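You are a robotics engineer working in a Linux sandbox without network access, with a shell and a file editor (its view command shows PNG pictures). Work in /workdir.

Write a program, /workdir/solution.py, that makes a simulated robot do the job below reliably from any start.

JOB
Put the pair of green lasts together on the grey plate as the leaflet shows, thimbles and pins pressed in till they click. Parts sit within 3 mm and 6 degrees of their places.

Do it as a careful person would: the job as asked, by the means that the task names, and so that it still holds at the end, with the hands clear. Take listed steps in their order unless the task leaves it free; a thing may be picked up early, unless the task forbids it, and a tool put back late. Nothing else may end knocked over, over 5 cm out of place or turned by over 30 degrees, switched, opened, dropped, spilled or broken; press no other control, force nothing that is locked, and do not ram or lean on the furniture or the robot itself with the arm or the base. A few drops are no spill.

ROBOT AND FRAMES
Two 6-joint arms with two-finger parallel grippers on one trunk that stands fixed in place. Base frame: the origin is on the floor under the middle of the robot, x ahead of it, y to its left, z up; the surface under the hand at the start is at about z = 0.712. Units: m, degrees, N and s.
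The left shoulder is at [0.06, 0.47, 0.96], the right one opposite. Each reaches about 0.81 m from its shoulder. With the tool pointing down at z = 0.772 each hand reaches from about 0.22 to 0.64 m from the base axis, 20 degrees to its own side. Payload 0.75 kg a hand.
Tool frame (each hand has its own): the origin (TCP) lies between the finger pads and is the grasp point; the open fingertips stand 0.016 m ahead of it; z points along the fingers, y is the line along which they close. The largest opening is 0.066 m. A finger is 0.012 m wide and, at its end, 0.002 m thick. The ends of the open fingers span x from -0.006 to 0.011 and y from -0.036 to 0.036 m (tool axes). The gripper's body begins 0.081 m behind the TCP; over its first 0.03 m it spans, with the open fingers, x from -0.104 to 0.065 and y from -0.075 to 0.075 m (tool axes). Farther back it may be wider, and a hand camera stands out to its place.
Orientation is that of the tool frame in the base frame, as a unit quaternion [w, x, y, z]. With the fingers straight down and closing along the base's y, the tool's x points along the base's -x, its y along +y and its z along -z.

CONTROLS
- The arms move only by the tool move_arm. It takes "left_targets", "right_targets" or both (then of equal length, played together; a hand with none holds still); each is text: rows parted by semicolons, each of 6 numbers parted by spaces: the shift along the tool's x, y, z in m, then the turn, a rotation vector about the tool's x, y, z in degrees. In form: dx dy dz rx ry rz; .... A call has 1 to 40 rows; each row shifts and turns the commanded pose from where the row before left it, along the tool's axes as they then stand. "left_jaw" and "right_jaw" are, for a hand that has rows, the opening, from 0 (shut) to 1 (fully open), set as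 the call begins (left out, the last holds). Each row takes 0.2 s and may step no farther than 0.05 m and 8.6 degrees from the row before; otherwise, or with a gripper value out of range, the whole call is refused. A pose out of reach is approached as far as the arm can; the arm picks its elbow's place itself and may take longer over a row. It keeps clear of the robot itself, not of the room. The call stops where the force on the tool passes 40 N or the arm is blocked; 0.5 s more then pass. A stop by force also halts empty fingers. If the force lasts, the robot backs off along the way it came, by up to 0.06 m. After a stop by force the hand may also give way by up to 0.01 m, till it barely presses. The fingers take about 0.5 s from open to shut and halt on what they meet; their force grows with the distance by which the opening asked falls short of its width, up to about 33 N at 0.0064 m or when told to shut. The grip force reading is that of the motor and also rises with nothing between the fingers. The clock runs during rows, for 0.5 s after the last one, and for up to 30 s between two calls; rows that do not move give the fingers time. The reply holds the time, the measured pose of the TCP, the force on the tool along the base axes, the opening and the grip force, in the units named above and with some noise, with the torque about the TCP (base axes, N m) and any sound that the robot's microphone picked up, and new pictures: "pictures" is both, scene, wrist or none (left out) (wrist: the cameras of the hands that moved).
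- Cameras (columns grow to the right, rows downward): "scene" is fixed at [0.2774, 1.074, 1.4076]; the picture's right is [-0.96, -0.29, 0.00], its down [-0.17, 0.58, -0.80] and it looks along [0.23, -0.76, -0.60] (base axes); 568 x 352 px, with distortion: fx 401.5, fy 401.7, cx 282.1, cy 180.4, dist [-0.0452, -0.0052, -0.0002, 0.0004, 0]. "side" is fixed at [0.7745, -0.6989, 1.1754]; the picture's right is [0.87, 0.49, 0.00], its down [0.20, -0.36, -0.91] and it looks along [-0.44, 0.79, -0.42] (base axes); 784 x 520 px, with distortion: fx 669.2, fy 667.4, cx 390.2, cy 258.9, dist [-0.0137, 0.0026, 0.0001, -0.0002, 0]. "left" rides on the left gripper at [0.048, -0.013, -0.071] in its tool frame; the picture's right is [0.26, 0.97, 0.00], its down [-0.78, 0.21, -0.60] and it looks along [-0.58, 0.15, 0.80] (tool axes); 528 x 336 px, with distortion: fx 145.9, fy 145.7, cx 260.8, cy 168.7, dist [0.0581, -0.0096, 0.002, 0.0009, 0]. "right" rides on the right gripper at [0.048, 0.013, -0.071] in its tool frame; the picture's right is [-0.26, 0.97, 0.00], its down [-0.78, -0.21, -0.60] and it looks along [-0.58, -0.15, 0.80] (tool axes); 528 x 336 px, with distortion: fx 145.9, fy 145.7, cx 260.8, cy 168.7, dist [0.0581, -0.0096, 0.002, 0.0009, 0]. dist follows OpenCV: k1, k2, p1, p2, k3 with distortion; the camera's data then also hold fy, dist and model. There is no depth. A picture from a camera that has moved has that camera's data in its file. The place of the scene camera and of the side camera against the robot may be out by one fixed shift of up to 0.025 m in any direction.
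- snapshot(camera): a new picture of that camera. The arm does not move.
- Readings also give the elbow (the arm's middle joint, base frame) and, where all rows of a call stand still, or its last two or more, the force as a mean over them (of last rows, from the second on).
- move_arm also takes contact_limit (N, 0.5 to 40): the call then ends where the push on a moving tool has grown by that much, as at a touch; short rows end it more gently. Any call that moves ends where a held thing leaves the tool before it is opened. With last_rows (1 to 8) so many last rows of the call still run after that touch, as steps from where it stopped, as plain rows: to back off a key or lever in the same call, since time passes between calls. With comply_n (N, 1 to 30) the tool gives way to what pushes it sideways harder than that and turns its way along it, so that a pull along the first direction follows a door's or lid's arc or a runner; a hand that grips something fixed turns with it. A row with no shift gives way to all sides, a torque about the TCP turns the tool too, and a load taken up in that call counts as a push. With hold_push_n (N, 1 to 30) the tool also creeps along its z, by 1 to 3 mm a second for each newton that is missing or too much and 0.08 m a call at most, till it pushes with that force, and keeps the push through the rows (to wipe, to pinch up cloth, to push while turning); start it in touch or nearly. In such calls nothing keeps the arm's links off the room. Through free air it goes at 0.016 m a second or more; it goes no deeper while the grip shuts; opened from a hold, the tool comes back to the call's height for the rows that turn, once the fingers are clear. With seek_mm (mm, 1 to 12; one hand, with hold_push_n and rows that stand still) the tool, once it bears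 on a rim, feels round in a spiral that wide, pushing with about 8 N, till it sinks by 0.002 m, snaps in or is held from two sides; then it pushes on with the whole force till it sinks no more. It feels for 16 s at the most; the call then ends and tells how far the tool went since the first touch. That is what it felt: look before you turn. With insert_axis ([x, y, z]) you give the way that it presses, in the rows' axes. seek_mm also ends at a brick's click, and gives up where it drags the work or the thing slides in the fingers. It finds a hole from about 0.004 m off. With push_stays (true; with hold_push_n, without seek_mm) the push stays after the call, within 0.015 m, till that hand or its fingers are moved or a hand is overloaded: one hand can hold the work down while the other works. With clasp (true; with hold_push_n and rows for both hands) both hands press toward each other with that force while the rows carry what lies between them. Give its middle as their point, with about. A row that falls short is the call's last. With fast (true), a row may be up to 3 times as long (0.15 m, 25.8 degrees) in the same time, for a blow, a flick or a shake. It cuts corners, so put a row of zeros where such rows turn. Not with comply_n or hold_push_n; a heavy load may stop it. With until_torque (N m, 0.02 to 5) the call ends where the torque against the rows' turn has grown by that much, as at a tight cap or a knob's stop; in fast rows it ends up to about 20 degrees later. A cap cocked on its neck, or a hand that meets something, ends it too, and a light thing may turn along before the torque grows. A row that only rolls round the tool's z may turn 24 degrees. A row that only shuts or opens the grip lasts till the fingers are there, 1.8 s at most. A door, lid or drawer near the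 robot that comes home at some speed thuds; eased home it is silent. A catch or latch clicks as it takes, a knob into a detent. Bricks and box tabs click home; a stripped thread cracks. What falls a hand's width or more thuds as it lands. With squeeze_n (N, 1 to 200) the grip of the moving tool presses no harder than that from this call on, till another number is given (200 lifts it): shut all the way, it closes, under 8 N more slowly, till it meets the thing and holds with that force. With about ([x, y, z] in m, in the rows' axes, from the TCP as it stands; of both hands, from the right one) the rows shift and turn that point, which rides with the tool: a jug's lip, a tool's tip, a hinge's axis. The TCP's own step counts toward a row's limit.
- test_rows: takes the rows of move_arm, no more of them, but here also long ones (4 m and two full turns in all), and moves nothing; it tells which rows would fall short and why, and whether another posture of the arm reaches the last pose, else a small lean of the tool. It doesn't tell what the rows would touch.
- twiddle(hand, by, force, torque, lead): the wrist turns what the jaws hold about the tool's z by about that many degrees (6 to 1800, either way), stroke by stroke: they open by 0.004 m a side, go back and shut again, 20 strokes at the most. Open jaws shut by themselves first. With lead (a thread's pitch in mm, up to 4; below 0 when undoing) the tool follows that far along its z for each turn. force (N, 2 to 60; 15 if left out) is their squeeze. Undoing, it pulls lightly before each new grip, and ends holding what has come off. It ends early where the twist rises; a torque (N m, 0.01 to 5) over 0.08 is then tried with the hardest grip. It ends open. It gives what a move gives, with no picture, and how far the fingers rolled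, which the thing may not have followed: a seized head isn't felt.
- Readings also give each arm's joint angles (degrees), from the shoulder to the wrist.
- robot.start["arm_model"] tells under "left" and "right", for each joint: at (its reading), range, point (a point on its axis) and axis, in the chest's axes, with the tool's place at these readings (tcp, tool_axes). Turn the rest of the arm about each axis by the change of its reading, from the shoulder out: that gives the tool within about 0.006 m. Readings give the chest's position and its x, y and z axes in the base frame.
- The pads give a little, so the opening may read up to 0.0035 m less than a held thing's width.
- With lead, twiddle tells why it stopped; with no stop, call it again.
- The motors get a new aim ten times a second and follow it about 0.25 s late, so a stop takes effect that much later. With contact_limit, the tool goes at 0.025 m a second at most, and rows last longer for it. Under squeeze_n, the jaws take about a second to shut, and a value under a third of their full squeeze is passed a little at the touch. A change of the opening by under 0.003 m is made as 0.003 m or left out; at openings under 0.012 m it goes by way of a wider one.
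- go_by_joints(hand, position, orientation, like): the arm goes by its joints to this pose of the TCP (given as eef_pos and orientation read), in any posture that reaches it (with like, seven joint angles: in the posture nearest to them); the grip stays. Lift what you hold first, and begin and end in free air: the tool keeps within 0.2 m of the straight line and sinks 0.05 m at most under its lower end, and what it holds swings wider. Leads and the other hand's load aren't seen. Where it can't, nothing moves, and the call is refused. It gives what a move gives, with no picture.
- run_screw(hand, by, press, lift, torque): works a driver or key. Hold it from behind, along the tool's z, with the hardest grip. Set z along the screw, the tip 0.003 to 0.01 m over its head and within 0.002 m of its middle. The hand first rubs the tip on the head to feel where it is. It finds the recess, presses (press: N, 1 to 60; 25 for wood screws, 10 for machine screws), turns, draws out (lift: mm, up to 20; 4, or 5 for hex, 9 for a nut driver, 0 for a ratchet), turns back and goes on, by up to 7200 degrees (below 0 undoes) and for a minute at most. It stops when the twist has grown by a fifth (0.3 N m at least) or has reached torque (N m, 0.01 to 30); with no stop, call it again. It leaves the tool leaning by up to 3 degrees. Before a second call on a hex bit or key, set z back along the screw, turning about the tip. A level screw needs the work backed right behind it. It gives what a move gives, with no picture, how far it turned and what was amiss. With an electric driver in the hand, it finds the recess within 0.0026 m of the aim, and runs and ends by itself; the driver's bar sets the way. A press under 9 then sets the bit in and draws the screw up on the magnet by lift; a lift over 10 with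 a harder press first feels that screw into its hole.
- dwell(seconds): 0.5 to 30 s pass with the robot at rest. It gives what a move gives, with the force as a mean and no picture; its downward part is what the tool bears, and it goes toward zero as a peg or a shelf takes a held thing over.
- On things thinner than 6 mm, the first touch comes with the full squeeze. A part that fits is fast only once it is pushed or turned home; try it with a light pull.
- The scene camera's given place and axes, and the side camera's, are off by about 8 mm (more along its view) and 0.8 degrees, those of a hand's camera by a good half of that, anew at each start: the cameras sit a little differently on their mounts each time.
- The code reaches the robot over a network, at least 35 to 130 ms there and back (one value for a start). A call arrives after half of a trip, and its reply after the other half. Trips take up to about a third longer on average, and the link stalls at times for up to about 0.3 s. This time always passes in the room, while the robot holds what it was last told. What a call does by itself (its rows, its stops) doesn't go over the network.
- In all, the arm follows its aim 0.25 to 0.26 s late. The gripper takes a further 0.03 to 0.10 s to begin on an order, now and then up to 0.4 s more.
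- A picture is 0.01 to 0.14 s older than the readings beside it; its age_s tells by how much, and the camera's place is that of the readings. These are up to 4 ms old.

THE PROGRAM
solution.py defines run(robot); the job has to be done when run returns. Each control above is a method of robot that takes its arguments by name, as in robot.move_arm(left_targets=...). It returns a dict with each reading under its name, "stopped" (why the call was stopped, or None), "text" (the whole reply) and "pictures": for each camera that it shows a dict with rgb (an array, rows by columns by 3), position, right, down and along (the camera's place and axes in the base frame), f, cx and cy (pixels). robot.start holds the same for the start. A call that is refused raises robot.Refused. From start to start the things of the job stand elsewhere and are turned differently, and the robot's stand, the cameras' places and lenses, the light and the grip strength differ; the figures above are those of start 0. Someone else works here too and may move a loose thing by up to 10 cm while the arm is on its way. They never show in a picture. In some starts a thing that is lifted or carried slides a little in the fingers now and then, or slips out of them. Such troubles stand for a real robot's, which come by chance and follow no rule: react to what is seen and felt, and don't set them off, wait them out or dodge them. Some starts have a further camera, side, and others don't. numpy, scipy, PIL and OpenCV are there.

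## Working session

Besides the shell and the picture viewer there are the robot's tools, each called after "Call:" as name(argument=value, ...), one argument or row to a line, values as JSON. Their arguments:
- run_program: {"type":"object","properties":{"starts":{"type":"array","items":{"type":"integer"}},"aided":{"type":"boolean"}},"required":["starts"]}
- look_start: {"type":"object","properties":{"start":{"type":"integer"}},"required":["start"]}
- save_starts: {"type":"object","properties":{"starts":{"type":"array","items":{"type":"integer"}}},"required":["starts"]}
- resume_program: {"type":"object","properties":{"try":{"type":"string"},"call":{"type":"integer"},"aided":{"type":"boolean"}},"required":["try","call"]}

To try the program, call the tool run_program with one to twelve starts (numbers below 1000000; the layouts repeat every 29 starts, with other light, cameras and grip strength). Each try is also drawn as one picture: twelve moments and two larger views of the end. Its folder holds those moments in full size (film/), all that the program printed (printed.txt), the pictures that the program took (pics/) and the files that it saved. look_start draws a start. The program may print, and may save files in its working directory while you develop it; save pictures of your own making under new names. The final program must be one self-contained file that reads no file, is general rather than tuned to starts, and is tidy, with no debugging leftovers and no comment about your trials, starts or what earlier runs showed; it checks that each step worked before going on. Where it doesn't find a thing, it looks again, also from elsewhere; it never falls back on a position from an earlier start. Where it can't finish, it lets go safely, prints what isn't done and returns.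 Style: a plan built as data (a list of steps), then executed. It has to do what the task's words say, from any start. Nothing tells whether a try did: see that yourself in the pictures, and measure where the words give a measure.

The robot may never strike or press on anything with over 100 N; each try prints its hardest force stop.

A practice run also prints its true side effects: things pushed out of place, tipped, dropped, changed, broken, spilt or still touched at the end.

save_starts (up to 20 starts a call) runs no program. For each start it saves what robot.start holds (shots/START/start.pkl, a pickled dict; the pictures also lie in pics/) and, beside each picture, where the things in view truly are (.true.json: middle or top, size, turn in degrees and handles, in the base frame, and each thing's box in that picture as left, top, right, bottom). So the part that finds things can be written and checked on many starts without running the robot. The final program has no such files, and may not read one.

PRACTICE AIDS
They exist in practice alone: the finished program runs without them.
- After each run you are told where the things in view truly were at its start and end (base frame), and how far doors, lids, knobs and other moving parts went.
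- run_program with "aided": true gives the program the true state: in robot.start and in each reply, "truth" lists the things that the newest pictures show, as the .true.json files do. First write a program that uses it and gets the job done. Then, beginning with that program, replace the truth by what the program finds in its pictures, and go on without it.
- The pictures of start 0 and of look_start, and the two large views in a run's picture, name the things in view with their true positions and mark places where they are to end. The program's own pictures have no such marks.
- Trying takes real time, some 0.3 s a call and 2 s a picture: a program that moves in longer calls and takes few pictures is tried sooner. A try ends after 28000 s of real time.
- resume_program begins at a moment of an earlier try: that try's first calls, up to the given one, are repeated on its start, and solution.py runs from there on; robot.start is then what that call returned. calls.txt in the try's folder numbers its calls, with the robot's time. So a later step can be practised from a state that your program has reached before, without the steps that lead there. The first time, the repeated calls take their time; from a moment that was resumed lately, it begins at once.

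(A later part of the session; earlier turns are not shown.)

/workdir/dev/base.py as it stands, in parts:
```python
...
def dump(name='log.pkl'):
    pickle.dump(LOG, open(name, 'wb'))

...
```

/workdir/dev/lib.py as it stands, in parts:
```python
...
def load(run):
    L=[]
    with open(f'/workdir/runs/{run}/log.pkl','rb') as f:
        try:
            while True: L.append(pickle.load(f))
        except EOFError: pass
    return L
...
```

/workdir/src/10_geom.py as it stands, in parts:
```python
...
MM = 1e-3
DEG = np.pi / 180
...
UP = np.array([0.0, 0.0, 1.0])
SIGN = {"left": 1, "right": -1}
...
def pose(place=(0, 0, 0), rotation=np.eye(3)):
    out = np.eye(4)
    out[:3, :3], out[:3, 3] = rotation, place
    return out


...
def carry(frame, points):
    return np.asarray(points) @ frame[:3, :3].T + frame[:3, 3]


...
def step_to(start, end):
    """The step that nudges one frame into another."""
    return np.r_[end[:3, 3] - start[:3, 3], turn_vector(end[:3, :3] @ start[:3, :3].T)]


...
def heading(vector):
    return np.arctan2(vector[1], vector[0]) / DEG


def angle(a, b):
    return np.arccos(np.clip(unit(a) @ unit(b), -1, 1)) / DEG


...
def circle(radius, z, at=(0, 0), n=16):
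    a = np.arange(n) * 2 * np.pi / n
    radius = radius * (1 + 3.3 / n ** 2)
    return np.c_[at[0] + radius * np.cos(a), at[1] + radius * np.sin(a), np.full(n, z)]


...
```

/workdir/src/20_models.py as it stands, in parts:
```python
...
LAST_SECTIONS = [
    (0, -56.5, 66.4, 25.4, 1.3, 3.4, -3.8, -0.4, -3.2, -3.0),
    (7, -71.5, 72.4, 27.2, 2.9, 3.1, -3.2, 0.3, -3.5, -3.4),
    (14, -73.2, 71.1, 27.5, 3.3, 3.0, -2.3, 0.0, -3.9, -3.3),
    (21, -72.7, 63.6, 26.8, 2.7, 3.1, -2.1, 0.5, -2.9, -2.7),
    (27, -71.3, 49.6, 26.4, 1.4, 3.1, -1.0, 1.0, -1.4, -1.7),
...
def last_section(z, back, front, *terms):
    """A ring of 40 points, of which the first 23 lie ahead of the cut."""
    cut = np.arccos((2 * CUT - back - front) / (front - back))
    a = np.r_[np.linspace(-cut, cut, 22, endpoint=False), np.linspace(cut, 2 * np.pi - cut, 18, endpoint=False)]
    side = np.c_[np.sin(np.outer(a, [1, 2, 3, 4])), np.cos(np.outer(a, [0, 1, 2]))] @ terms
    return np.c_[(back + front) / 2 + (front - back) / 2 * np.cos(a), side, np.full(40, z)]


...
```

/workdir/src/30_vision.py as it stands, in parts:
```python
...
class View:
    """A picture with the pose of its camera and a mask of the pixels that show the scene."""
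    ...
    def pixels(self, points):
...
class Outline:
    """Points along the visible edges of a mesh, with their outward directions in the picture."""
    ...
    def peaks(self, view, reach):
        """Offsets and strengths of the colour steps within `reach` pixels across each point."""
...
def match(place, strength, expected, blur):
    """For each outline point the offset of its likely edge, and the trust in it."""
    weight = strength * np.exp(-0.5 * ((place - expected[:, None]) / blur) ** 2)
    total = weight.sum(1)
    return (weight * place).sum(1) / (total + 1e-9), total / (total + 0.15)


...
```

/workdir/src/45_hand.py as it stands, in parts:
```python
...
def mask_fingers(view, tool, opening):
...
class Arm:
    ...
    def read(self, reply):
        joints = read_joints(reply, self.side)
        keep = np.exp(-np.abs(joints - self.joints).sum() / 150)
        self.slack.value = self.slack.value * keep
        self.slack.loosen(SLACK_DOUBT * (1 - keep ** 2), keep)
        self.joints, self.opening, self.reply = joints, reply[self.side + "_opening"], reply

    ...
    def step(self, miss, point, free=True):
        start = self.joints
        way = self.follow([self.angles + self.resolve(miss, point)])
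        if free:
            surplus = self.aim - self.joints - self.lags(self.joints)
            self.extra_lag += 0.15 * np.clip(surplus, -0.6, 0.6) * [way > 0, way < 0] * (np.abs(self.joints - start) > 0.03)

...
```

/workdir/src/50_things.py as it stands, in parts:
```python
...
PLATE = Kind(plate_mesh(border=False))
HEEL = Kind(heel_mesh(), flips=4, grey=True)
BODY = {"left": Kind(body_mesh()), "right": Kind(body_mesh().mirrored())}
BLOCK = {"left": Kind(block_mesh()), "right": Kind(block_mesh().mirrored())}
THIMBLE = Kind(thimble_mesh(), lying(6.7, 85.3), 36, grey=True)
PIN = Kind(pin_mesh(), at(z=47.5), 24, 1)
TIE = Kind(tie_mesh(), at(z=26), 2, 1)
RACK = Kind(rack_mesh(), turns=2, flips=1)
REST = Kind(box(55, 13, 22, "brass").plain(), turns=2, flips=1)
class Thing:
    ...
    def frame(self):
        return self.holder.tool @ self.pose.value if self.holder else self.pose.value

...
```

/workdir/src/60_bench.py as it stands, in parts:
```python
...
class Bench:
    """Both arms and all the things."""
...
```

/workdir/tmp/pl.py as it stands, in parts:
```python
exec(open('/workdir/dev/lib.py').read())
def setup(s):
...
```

View /workdir/runs/015_start3/film.png

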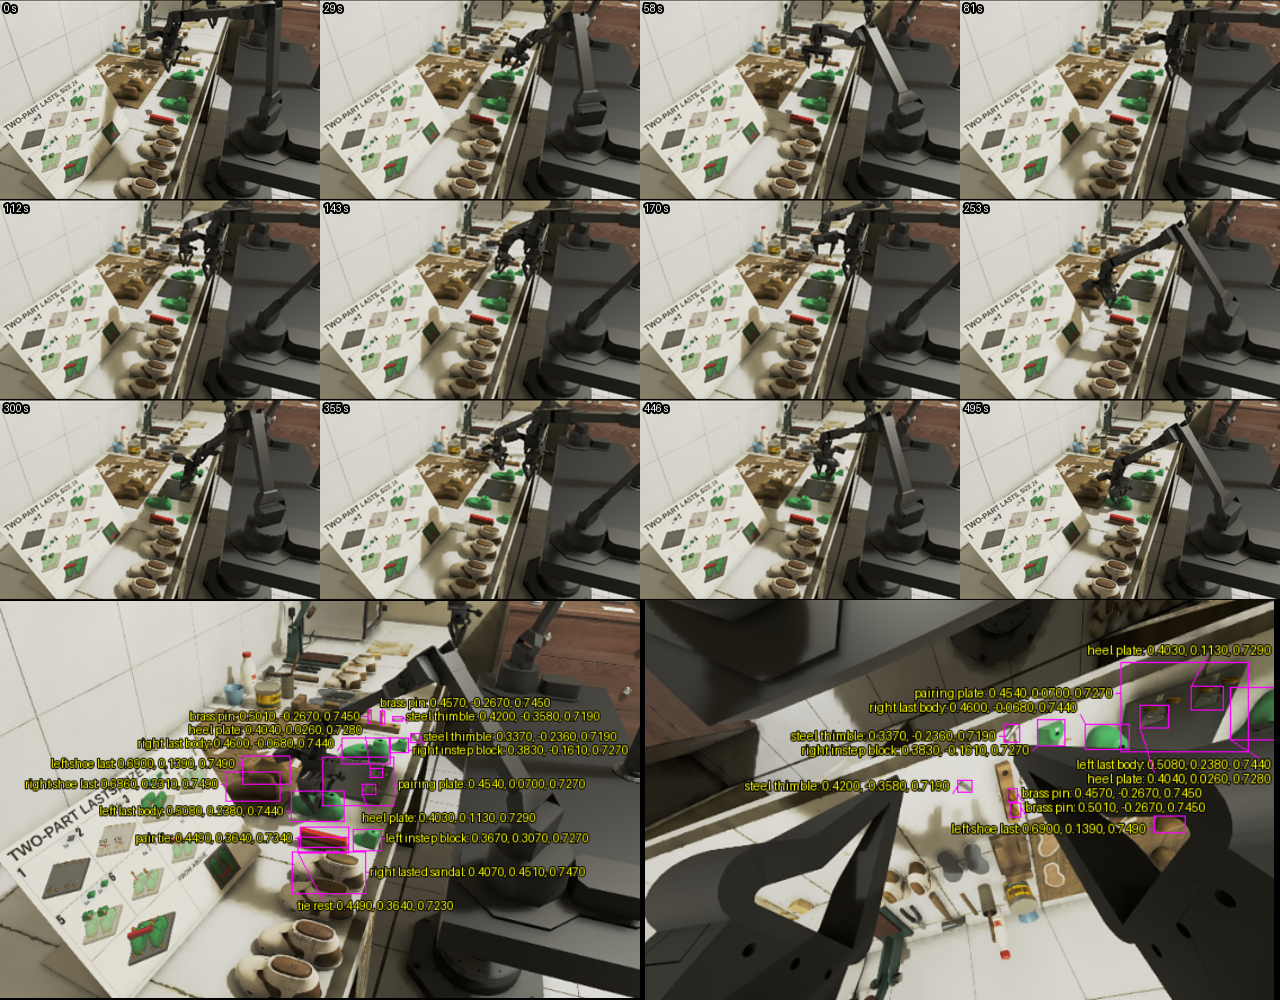

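```bash
cd /workdir && cat > dev/note.py <<'E'
TRUE = {'heel plate': 'heel plate', 'body': 'last body', 'thimble': 'steel thimble', 'block': 'instep block', 'pin': 'brass pin', 'tie': 'pair tie', 'plate': 'pairing plate', 'rack': 'pin rack', 'rest': 'tie rest'}
def truth_of(robot, thing):
    key = next(v for k, v in TRUE.items() if thing.name.endswith(k))
    T = [t for t in (robot.truth or []) if t['name'].endswith(key) and 'centre' in t]
    return min(T, key=lambda t: np.linalg.norm(t['centre'] - thing.middle)) if T else None
NOTES = open('notes.txt', 'w')
def say(s, loud=False):
    NOTES.write(s + '\n'); NOTES.flush()
    if loud: print(s, flush=True)
def note(what, arm, thing, step=None):
    r = arm.reply; s = f"{arm.robot.n:4d} {what:14s} {arm.side[0]} op {arm.opening/MM:.1f} F {np.round(r[arm.side+'_ft_force']).astype(int)}"
    if step is not None: s += ' d ' + ' '.join(f'{v:.1f}' for v in step[:3]/MM) + ' | ' + ' '.join(f'{v:.1f}' for v in step[3:]/DEG)
    t = truth_of(arm.robot, thing)
    if t: s += f"  T {np.round(np.array(t['centre'])/MM).astype(int)} y{t['yaw']:.0f} t{t['tilt']} est {np.round(thing.middle/MM,1)} y{heading(thing.frame[:,0]):.0f} t{angle(thing.frame[:3,2],UP):.0f}"
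    for w in ('click', 'thud', 'crack'):
        if w in r['text']: s += ' ' + w.upper()
    say(s)
def save(bench, name):
    arms = bench.arms.values(); robot = next(iter(arms)).robot
    state = dict(n=robot.n, doubt=bench.belief.doubt, values=[e.value for e in bench.belief.estimates], cleared=bench.cleared, active=bench.active and bench.active.side,
                 arms={a.side: dict(joints=a.joints, aim=a.aim, extra_lag=a.extra_lag, tints=a.tints, opening=a.opening, reply={k: v for k, v in a.reply.items() if k != 'pictures'}) for a in arms},
                 things={n: dict(slot=t.pose.slot.start // 6, known=t.known, checked=t.checked, seated=t.seated) for n, t in bench.things.items()},
                 start={k: v for k, v in robot.start.items()})
    pickle.dump(state, open(f'state_{name}.pkl', 'wb'))
    say(f'saved {name} {robot.n}')
def restore(robot, state):
    robot.start = state['start']; bench = Bench(robot); bench.belief.doubt = state['doubt'].copy(); bench.cleared = state['cleared']
    for e, v in zip(bench.belief.estimates, state['values']): e.value = v
    bench.active = bench.arms.get(state['active'])
    for side, d in state['arms'].items(): bench.arms[side].__dict__.update(d)
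    for n, d in state['things'].items():
        t = bench.things[n]; t.pose = bench.belief.estimates[d['slot']]; t.known, t.checked, t.seated = d['known'], d['checked'], d['seated']
    robot.n = state['n']
    return bench
FITS = open('fits.pkl', 'wb'); _best_fit, _sight, NOW = best_fit, Bench.sight, []
def best_fit(view, mesh, guess, doubt, others=(), hints=()):
    fit = _best_fit(view, mesh, guess, doubt, others, hints)
    if NOW:
        b, arm, thing = NOW[-1]; tint = np.mean(arm.tints or [np.ones(3)], 0)
        pickle.dump(dict(n=arm.robot.n, side=arm.side, name=thing.name, held=bool(thing.holder), guess=guess, doubt=doubt, camera=view.camera, tool=arm.tool, opening=arm.opening, balance=tint.mean() / tint,
                         frames={k: t.frame for k, t in b.things.items() if t.known}, frame=fit.frame, after=fit.doubt, worth=fit.worth, surprise=fit.surprise, count=fit.count, sound=fit.sound), FITS); FITS.flush()
    return fit
def sight(self, view, arm, thing, *a, **k):
    NOW.append((self, arm, thing))
    try: return _sight(self, view, arm, thing, *a, **k)
    finally: NOW.pop()
Bench.sight = sight
E
cat > dev/rec.py <<'E'
import pickle, time, os, traceback, sys
np.set_printoptions(precision=2, suppress=True, linewidth=200)
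class Recorder:
    def __init__(s, robot):
        s.robot, s.start, s.Refused, s.log = robot, robot.start, robot.Refused, []
        s.f = open('log.pkl', 'wb'); pickle.dump(('start', {}, robot.start), s.f); s.n = 0; s.truth = robot.start.get('truth')
    def __getattr__(s, name):
        if name.startswith('__'): raise AttributeError(name)
        def call(**kw):
            r = getattr(s.robot, name)(**kw); s.n += 1; r['n'] = s.n
            pickle.dump((name, kw, r), s.f); s.f.flush(); s.truth = r.get('truth') or s.truth
            return r
        return call
E
cat > tmp/exact.py <<'E'
# exact replay of run 015 from its survey state, logging fits
import os,sys,pickle
os.makedirs('/workdir/tmp/ex',exist_ok=True); os.chdir('/workdir/tmp/ex')
exec(open('/workdir/dev/lib.py').read()); exec(open('/workdir/dev/rec.py').read()); exec(open('/workdir/dev/note.py').read())
L=load('015_start3')
class R:
    Refused=Exception; start=L[0][2]; truth=None
    def __getattr__(s,name):
        def call(**kw):
            s.n+=1; assert L[s.n][0]==name and L[s.n][1].get('pictures')==kw.get('pictures'),(s.n,L[s.n][:2],kw); s.truth=L[s.n][2].get('truth') or s.truth; return L[s.n][2]
        return call
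st=pickle.load(open('/workdir/runs/015_start3/state_survey.pkl','rb')); st['start']=L[0][2]
b=restore(R(),st); t0=time.time()
fit(b,'left heel plate'); print(time.time()-t0); fit(b,'right heel plate'); print(time.time()-t0)
try: fit(b,'left body')
except Setback: pass
E
OMP_NUM_THREADS=1 python3 tmp/exact.py; cp tmp/ex/fits.pkl runs/015_start3/; cat tmp/ex/notes.txt; head -12 runs/015_start3/calls.txt | cut -c1-200; tail -3 runs/015_start3/calls.txt | cut -c1-200
cat >> dev/lib.py <<'E'
KINDS={n:t.kind for n,t in [(n,type('T',(),{'kind':k})) for n,k in {**{'plate':PLATE,'rack':RACK,'tie':TIE,'rest':REST},**{f'{s} {n}':k for s in SIGN for n,k in (('body',BODY[s]),('block',BLOCK[s]),('heel plate',HEEL),('thimble',THIMBLE),('pin',PIN))}}.items()]}
def fits(run):
    F=[]
    with open(f'/workdir/runs/{run}/fits.pkl','rb') as f:
        try:
            while True: F.append(pickle.load(f))
        except EOFError: pass
    return F
def replies(run): return {r.get('n',i):r for i,(_,_,r) in enumerate(load(run))}
def view_of(R,f):
    v=View(R[f['n']]['pictures'][f['side']],f['camera'],f['balance']); mask_fingers(v,f['tool'],f['opening']); return v
def screens_of(f): return [carry(T,KINDS[k].mesh.points)[KINDS[k].mesh.triangles] for k,T in f['frames'].items() if k!=f['name']]
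def crop(R,f,frame=None,size=420,gamma=0.7,bare=False,half=None):
    v=view_of(R,f); k=KINDS[f['name']]; T=f['frame'] if frame is None else frame
    px=v.pixels(carry(T,k.mesh.points)); c=(px.min(0)+px.max(0))/2; h=half or max(np.ptp(px,axis=0).max()/2*1.35,22); sc=size/2/h
    M=np.array([[sc,0,size/2-sc*c[0]],[0,sc,size/2-sc*c[1]]])
    im=cv2.warpAffine((255*(np.clip(v.rgb,0,255)/255)**gamma).astype(np.uint8),M,(size,size),flags=cv2.INTER_CUBIC)
    if not bare:
        l=Outline(v,k.mesh,T,screens_of(f))
        if len(l.cues):
            pl,st=l.peaks(v,3); _,w=match(pl,st,np.zeros(len(pl)),0.7)
            for u,t in zip(l.pixels,w): cv2.circle(im,tuple((M@np.r_[u,1]).round().astype(int).tolist()),2 if sc>3 else 1,(255,0,255) if t>.5 else (0,160,255),-1)
    cv2.putText(im,f"{f['n']} {f['name']} w{f['worth']:.2f} s{f['surprise']:.0f}",(4,14),0,0.45,(255,255,0),1)
    return im
def grid(ims,cols,path='/workdir/tmp/g.png'):
    ims=list(ims); ims+=[ims[0]*0]*(-len(ims)%cols)
    cv2.imwrite(path,np.vstack([np.hstack(ims[i:i+cols]) for i in range(0,len(ims),cols)])[...,::-1])
E
cat > dev/show.py <<'E'
# show.py RUN NAME N0 N1 [bare]
exec(open('/workdir/dev/lib.py').read())
run,name,a,b=sys.argv[1:5]; R=replies(run); F={}
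for f in fits(run):
    if name in f['name'] and int(a)<=f['n']<=int(b): F.setdefault((f['n'],f['name']),[]).append(f)
F=[v[2] if len(v)>2 else v[0] for v in F.values()]
if len(F)>12: F=[F[i] for i in np.linspace(0,len(F)-1,12).astype(int)]
grid([crop(R,f,size=380,bare='bare' in sys.argv) for f in F],4)
E
python3 dev/show.py 015_start3 "left heel" 64 107
```

```text
5.975547552108765
12.670540571212769
  63 == left heel plate cost 0.2 seat l op 66.0 F [ 2 -1  2]  T [532 302 718] y38 t0 est [538.3 301.9 718.5] y38 t0
  77 at grasp       l op 39.0 F [-6  1  2] d 0.2 -0.5 0.2 | 0.0 0.1 0.1  T [532 302 718] y38 t0 est [538.7 302.1 718.4] y38 t0
  79 gripped        l op 23.4 F [-5  2  2]  T [532 302 719] y39 t0 est [538.7 302.1 718.4] y38 t0
  80 in hand        l op 23.4 F [-4  2  2] d 0.6 0.0 -0.3 | -2.0 4.0 -2.2  T [532 302 719] y39 t0 est [539.9 302.3 718.2] y41 t5
  82 lifted         l op 23.4 F [ 9 -2 -4] d 0.5 0.1 -0.4 | -2.9 4.2 -2.5  T [533 302 740] y39 t0 est [540.2 302.4 739.1] y41 t5
  89 hover          l op 23.4 F [-5  5  2] d 0.1 -0.3 -1.3 | -0.4 0.4 -0.5  T [402 113 735] y-3 t5 est [407.8 113.5 734.6] y0 t1
  93 hover          l op 23.4 F [-6  6  2] d 0.3 -0.3 0.8 | -0.2 0.2 -0.1  T [402 113 733] y-4 t5 est [407.7 113.4 732.4] y-0 t0
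  97 down, short 0.7 l op 23.4 F [ 3 -1  7] d -0.5 -0.2 -0.2 | 0.1 -0.1 -0.1  T [403 113 730] y-4 t6 est [408.5 113.4 729. ] y-0 t0
  98 seen down      l op 23.4 F [ 4 -2  6] d -0.4 0.0 -1.3 | 2.1 0.6 1.9  T [403 113 730] y-4 t6 est [408.3 113.4 730. ] y-2 t2
  99 let go         l op 33.4 F [-1  1  2]  T [403 113 729] y-4 t3 est [408.3 113.4 730. ] y-2 t2
 107 verified True  l op 66.0 F [ 0 -1  2] d -0.2 0.3 -0.1 | 2.2 -1.6 3.4  T [403 113 729] y-4 t3 est [408.3 113.1 728.9] y-4 t3
 114 == right heel plate cost 1.4 seat r op 66.0 F [0 0 3]  T [ 483 -145  718] y170 t0 est [ 486.7 -144.9  718.5] y170 t0
 126 at grasp       r op 39.0 F [-1  0  2] d -0.5 -0.6 0.0 | -0.1 0.2 -0.0  T [ 483 -145  718] y170 t0 est [ 487.2 -145.4  718.4] y169 t0
 128 gripped        r op 23.4 F [-6 -4  3]  T [ 483 -144  719] y170 t0 est [ 487.2 -145.4  718.4] y169 t0
 129 in hand        r op 23.4 F [-6 -4  3] d -1.6 0.0 -1.2 | 0.3 0.4 -0.4  T [ 483 -144  719] y170 t0 est [ 487.5 -145.   718.2] y170 t1
 131 lifted         r op 23.4 F [10  7 -4] d -1.7 0.1 -0.9 | 0.4 1.0 -0.5  T [ 484 -144  741] y170 t0 est [ 488.2 -144.1  740.7] y170 t1
 139 hover          r op 23.4 F [0 0 2] d 2.0 0.9 -1.5 | 0.0 -0.3 -0.3  T [402  25 735] y0 t1 est [405.3  25.7 734.7] y-0 t0
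 149 hover          r op 23.4 F [-4 -7  1] d 0.3 1.2 2.0 | -0.0 -0.1 -0.1  T [403  24 732] y0 t1 est [407.   25.3 731.2] y-0 t0
 153 hover          r op 23.4 F [ -7 -14   1] d -0.0 0.2 -0.2 | 0.2 -0.1 -0.1  T [403  25 734] y0 t1 est [407.3  26.4 733.4] y-0 t0
 157 down, short 1.5 r op 23.4 F [1 3 5] d -0.3 -0.4 -1.0 | -0.1 0.0 0.1  T [404  26 730] y0 t0 est [407.6  27.  729.7] y-1 t0
 158 seen down      r op 23.4 F [1 1 6] d -0.4 -0.5 -1.1 | -0.1 0.0 0.0  T [404  26 731] y0 t0 est [407.7  27.1 729.8] y-0 t0
 159 let go         r op 33.3 F [-1 -2  4]  T [403  26 730] y0 t5 est [407.7  27.1 729.8] y-0 t0
 167 verified True  r op 66.0 F [1 3 2] d -0.6 -0.3 0.8 | -0.1 -0.6 -0.7  T [404  26 728] y1 t0 est [408.   26.9 727.8] y0 t1
 184 == left body cost 0.1 seat l op 66.0 F [-9  3 -1]  T [508 239 744] y-6 t0 est [513.6 239.5 743.6] y-6 t0
 200 at grasp       l op 61.0 F [-2  2  3] d -0.1 0.1 -0.5 | -0.0 0.1 0.1  T [508 239 744] y-6 t0 est [513.8 239.8 743.7] y-6 t0
 202 gripped        l op 52.0 F [-8  3  3]  T [508 238 744] y-6 t0 est [513.8 239.8 743.7] y-6 t0
1 1.5 s go_by_joints
2 3.4 s go_by_joints
3 12.1 s move_arm
4 13.3 s move_arm
5 14.1 s move_arm
6 22.2 s move_arm
7 23.0 s move_arm
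8 28.6 s move_arm
9 29.4 s move_arm
10 35.7 s move_arm
11 36.5 s move_arm
12 42.1 s move_arm
200 492.5 s move_arm
201 493.9 s move_arm
202 495.4 s move_arm
```

View /workdir/tmp/g.png

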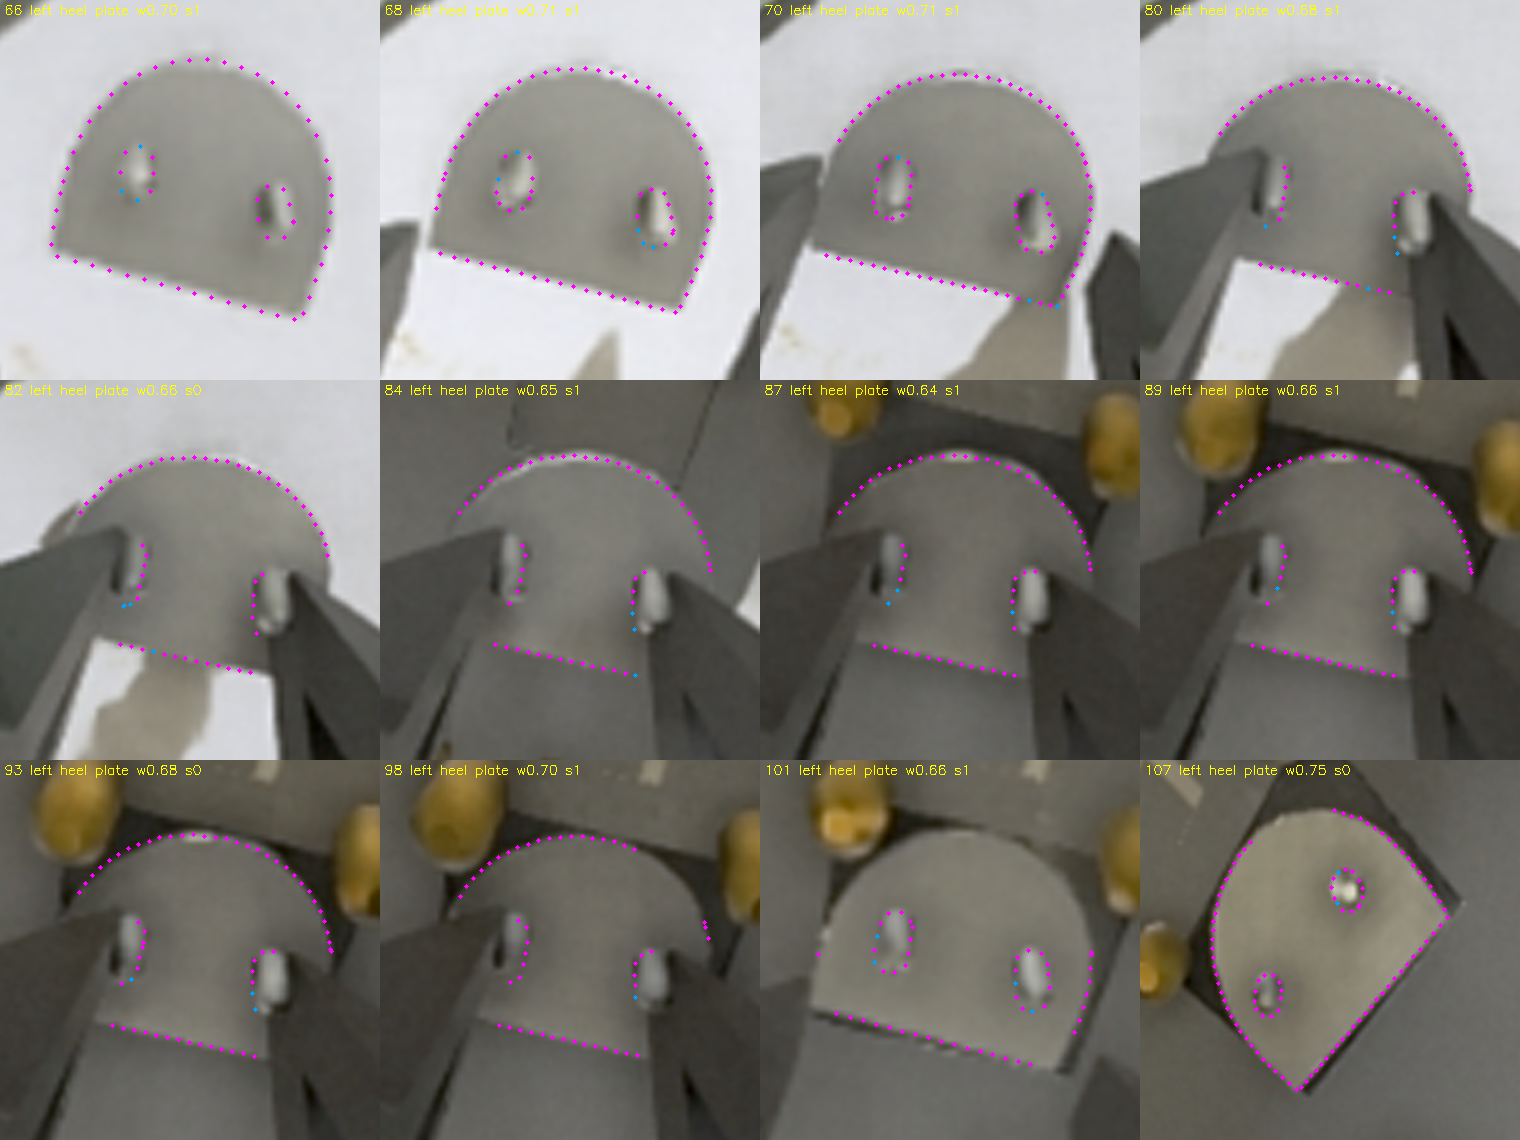

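```bash
cd /workdir && cat > tmp/f1.py <<'E'
exec(open('/workdir/dev/lib.py').read())
run,name,a,b=sys.argv[1:5]
for f in fits(run):
    if name in f['name'] and int(a)<=f['n']<=int(b):
        Rt=np.kron(np.eye(2),f['tool'][:3,:3].T); sc=np.r_[[MM]*3,[DEG]*3]
        print(f['n'],f['name'],f"w{f['worth']:.2f} s{f['surprise']:.1f} n{f['count']}",'step',Rt@step_to(f['guess'],f['frame'])/sc,'prior',np.sqrt(np.diag(Rt@f['doubt']@Rt.T))/sc,'post',np.sqrt(np.diag(Rt@f['after']@Rt.T))/sc)
E
python3 tmp/f1.py 015_start3 "left heel" 70 84;  python3 tmp/f1.py 015_start3 "right heel" 120 131; python3 - <<'E'
exec(open('/workdir/dev/lib.py').read())
R=replies('015_start3'); F=[f for f in fits('015_start3') if f['n'] in(80,129) and f['held']]
ims=[]
for f in F[:1]+F[3:4]:
    ims+=[crop(R,f,f['guess'],500),crop(R,f,None,500),crop(R,f,None,500,bare=True)]
grid(ims,3)
E
```

```text
70 left heel plate w0.71 s1.0 n92 step [-0.42  0.11  0.63 -0.22  0.3  -0.44] prior [0.68 0.54 1.07 0.54 0.55 1.23] post [0.29 0.18 0.6  0.51 0.5  0.8 ]
80 left heel plate w0.64 s1.4 n58 step [-0.76  0.01  0.54 -0.42  0.98 -0.89] prior [1.62 0.46 0.99 1.11 1.14 2.9 ] post [0.33 0.21 0.71 1.02 0.97 1.64]
80 left heel plate w0.68 s0.7 n60 step [-0.5  -0.01 -0.04 -2.18  3.93 -2.38] prior [3.48 0.75 3.16 5.12 8.08 5.78] post [0.57 0.3  1.23 2.23 1.99 2.02]
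80 left heel plate w0.68 s0.7 n60 step [-0.5  -0.01 -0.04 -2.18  3.93 -2.38] prior [3.48 0.75 3.16 5.12 8.08 5.78] post [0.57 0.3  1.23 2.23 1.99 2.02]
82 left heel plate w0.66 s0.4 n57 step [-0.07  0.09 -0.07 -0.96  0.26 -0.32] prior [0.76 0.38 1.49 2.3  2.09 2.11] post [0.48 0.25 1.02 1.92 1.48 1.7 ]
82 left heel plate w0.68 s0.4 n58 step [-0.15  0.16  0.05 -2.77  0.28 -1.75] prior [3.17 0.7  3.35 5.51 8.27 5.43] post [0.59 0.32 1.29 2.97 1.96 2.28]
84 left heel plate w0.65 s1.3 n58 step [ 0.16 -0.1  -0.12 -0.58 -1.2  -0.48] prior [0.65 0.32 1.24 1.96 1.55 1.76] post [0.42 0.23 0.87 1.7  1.24 1.49]
84 left heel plate w0.68 s0.4 n60 step [-0.    0.06  0.6  -0.97 -4.41 -0.66] prior [3.14 0.66 3.25 5.37 8.15 5.3 ] post [0.51 0.28 1.08 2.58 1.96 2.2 ]
121 right heel plate w0.74 s1.3 n85 step [-0.59 -0.02  1.36 -0.14  0.03  0.37] prior [0.84 0.73 1.36 0.65 0.62 1.55] post [0.31 0.18 0.74 0.56 0.59 0.74]
121 right heel plate w0.74 s1.1 n85 step [-0.59 -0.03  1.39 -0.14  0.04  0.54] prior [3.07 3.09 1.46 1.24 0.62 6.11] post [0.31 0.19 0.74 0.57 0.6  0.83]
124 right heel plate w0.74 s2.2 n101 step [-0.58 -0.13  1.3  -0.06  0.08  0.13] prior [0.61 0.52 0.93 0.54 0.53 1.08] post [0.22 0.15 0.48 0.47 0.5  0.56]
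129 right heel plate w0.70 s2.4 n68 step [-0.8  -0.02  1.01  0.24  0.88 -0.47] prior [1.55 0.45 0.89 1.19 1.13 2.84] post [0.24 0.18 0.52 0.94 0.99 0.72]
129 right heel plate w0.72 s1.0 n69 step [-0.92 -0.01  1.43  2.95  4.16  0.41] prior [3.42 0.7  3.14 5.14 8.08 5.75] post [0.31 0.21 0.68 2.12 1.89 1.06]
131 right heel plate w0.71 s2.8 n68 step [-0.48 -0.08  1.19  0.12  0.7  -0.05] prior [0.44 0.27 0.79 1.   1.04 0.93] post [0.23 0.16 0.5  0.89 0.93 0.61]
131 right heel plate w0.71 s0.9 n69 step [-0.68 -0.18  1.96  2.63  3.04  0.85] prior [3.08 0.62 3.11 5.1  8.07 5.09] post [0.32 0.21 0.73 2.25 2.04 1.05]
```

View /workdir/tmp/g.png

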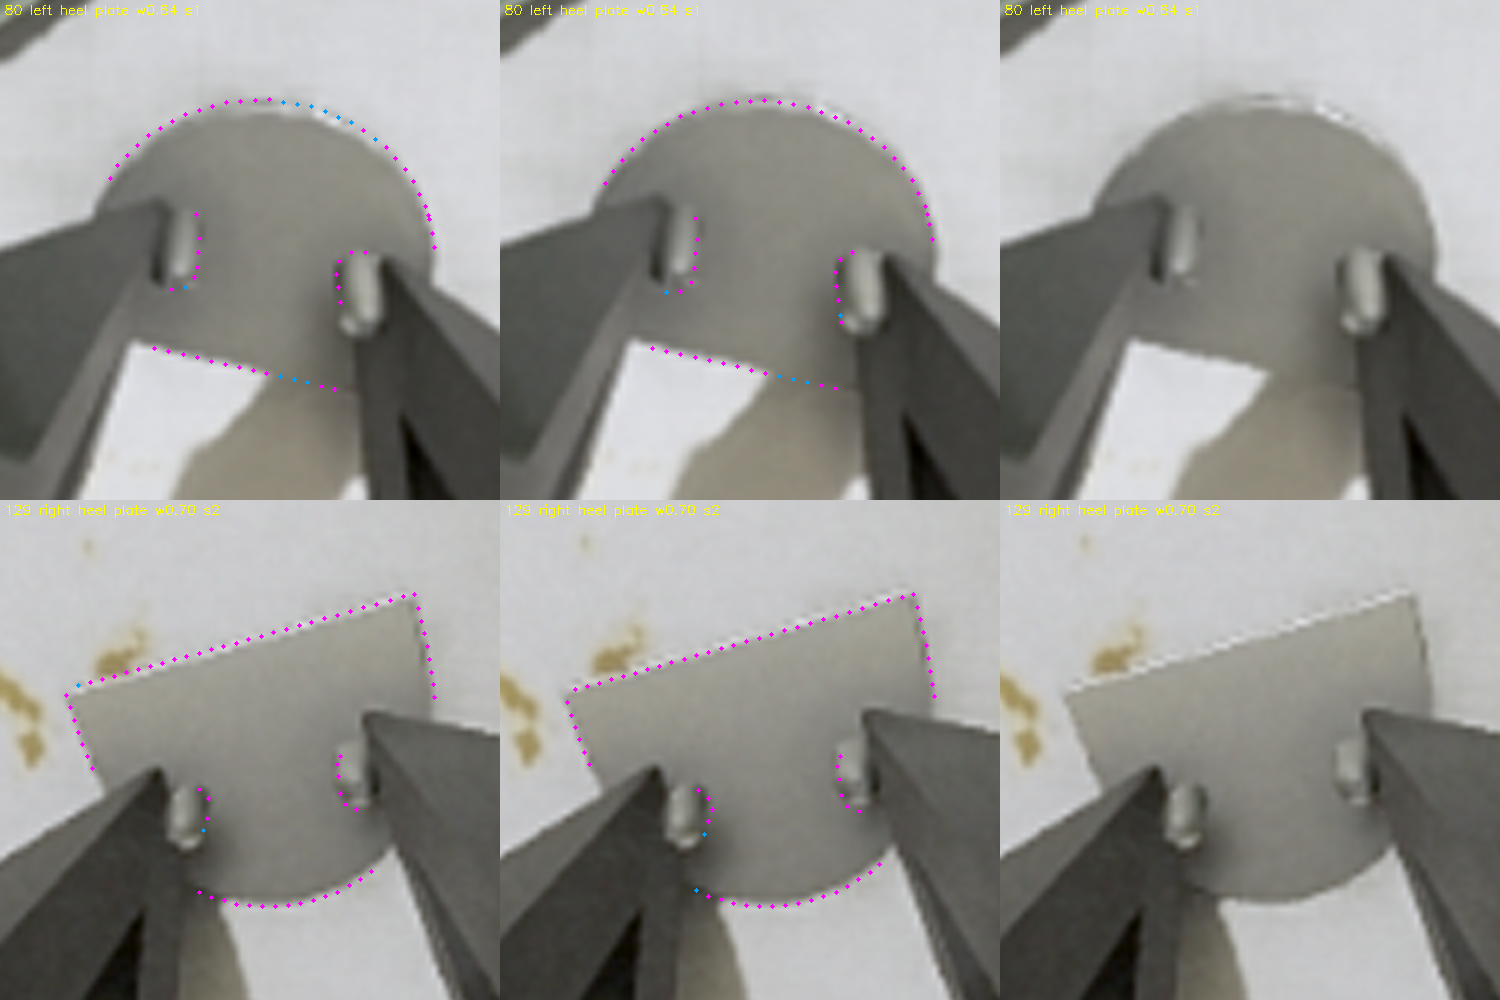

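```bash
cd /workdir && python3 - <<'E'
exec(open('/workdir/dev/lib.py').read())
for z in (7,14,21,27,32.5,39,47,55):
    s=[q for q in LAST_SECTIONS if q[0]==z][0]; r=last_section(*s)
    up=r[r[:,1]>r[:,1].mean()]; lo=r[r[:,1]<r[:,1].mean()]; up=up[np.argsort(up[:,0])]; lo=lo[np.argsort(lo[:,0])]
    xs=np.array([-50,-40,-30,-20,-15,-10,-5,0,5,10,20,30])
    a,b=np.interp(xs,up[:,0],up[:,1]),np.interp(xs,lo[:,0],lo[:,1])
    print(z,'w',(a-b).round(1),'\n   c',((a+b)/2).round(1))
E
```

```text
7 w [36.9 36.6 37.1 39.3 41.1 43.  45.5 48.  50.4 52.8 56.5 57.9] 
   c [2.8 3.5 3.9 4.1 4.1 4.1 3.9 3.7 3.4 3.1 2.2 1.1]
14 w [36.7 37.7 39.1 41.6 43.4 45.2 47.3 49.5 51.5 53.5 56.4 57.4] 
   c [2.9 3.5 3.8 3.8 3.8 3.7 3.4 3.2 2.9 2.5 1.6 0.4]
21 w [37.2 38.  39.3 41.8 43.5 45.2 47.2 49.2 51.  52.8 54.8 54.3] 
   c [2.7 3.2 3.5 3.6 3.5 3.4 3.2 3.  2.7 2.3 1.4 0.3]
27 w [39.9 41.7 43.  44.7 45.7 46.8 47.9 48.9 49.7 50.1 49.5 45.6] 
   c [2.2 2.6 2.8 2.8 2.8 2.7 2.5 2.3 2.1 1.8 1.1 0.2]
32.5 w [42.  44.7 45.6 46.  46.3 46.5 46.6 46.7 46.4 45.9 42.3 31.8] 
   c [1.5 1.7 1.9 1.9 1.9 1.8 1.8 1.7 1.5 1.4 0.9 0.4]
39 w [39.4 42.5 43.2 42.9 42.7 42.3 41.8 41.  39.7 37.4 25.9  4.5] 
   c [1.1 1.1 1.1 1.1 1.1 1.1 1.  1.  1.  0.9 0.9 3.1]
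47 w [32.1 34.8 35.2 34.8 34.5 34.  33.2 31.6 28.6 22.2  3.5  3.5] 
   c [1.1 1.1 1.1 1.1 1.1 1.  1.  1.  0.9 0.9 2.6 2.6]
55 w [27.  29.6 29.7 29.5 29.3 28.8 27.6 24.7 18.3  2.9  2.9  2.9] 
   c [1.  1.1 1.2 1.2 1.2 1.1 1.1 1.  0.9 2.3 2.3 2.3]
```

```bash
cd /workdir && python3 - <<'E'
exec(open('/workdir/dev/lib.py').read())
L=load('015_start3')
for n in (78,79,200,201,202): print(n,L[n][1].get('left_jaw'),L[n][2]['left_opening'],L[n][2]['left_grip_force'])
print(L[202][2]['text'][:900]); print([k for k in L[202][2]])
E
python3 dev/show.py 015_start3 "left body" 184 202; ls runs/015_start3/film
```

```text
78 0.4257575757575757 0.0279 0.0
79 0.0 0.0234 28.5
200 None 0.061 0.0
201 0.7575757575757576 0.0523 11.9
202 0.0 0.052 28.4
time: 495.4
left_eef_pos: [0.5029, 0.2456, 0.7426]
left_orientation: [-0.027, 0.014, 0.999, -0.013]
left_ft_force: [-7.6, 3.3, 2.6]
left_mean force: [-7.2, 3.73, 2.18]
left_wrist_torque: [-0.13, -0.13, 0.01]
left_opening: 0.052
left_grip_force: 28.4
left_joint angles: [25.8, 47.5, 0.0, 78.6, 3.2, 56.2, 22.2]
left_elbow: [0.295, 0.3561, 1.1191]
right_eef_pos: [0.2703, -0.3601, 0.9991]
right_orientation: [-0.001, -0.002, 1.0, -0.002]
right_ft_force: [0.4, 0.9, 1.8]
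right_mean force: [0.46, 0.6, 1.43]
right_wrist_torque: [-0.01, -0.1, 0.0]
right_opening: 0.066
right_grip_force: 0.0
right_joint angles: [27.8, -21.7, 0.0, 123.6, -0.1, 78.4, 27.6]
right_elbow: [0.0111, -0.4961, 1.261]
left joints allow a turn about the tool's z of: [190.0, -150.0]
chest position: [-0.0001, 0.0001, 0.96]
chest axes: [[1.0, 0.0, 0.0], [0.0, 1.0, 0.0], [0.0, 0.0, 1.0]]
['stopped', 'text', 'time', 'left_eef_pos', 'left_orientation', 'left_ft_force', 'left_mean force', 'left_wrist_torque', 'left_opening', 'left_grip_force', 'left_joint angles', 'left_elbow', 'right_eef_pos', 'right_orientation', 'right_ft_force', 'right_mean force', 'right_wrist_torque', 'right_opening', 'right_grip_force', 'right_joint angles', 'right_elbow', "left joints allow a turn about the tool's z of", 'chest position', 'chest axes', 'truth', 'pictures']
00_0s.png
01_29s.png
02_58s.png
03_81s.png
04_112s.png
05_143s.png
06_170s.png
07_253s.png
08_300s.png
09_355s.png
10_446s.png
11_495s.png
```

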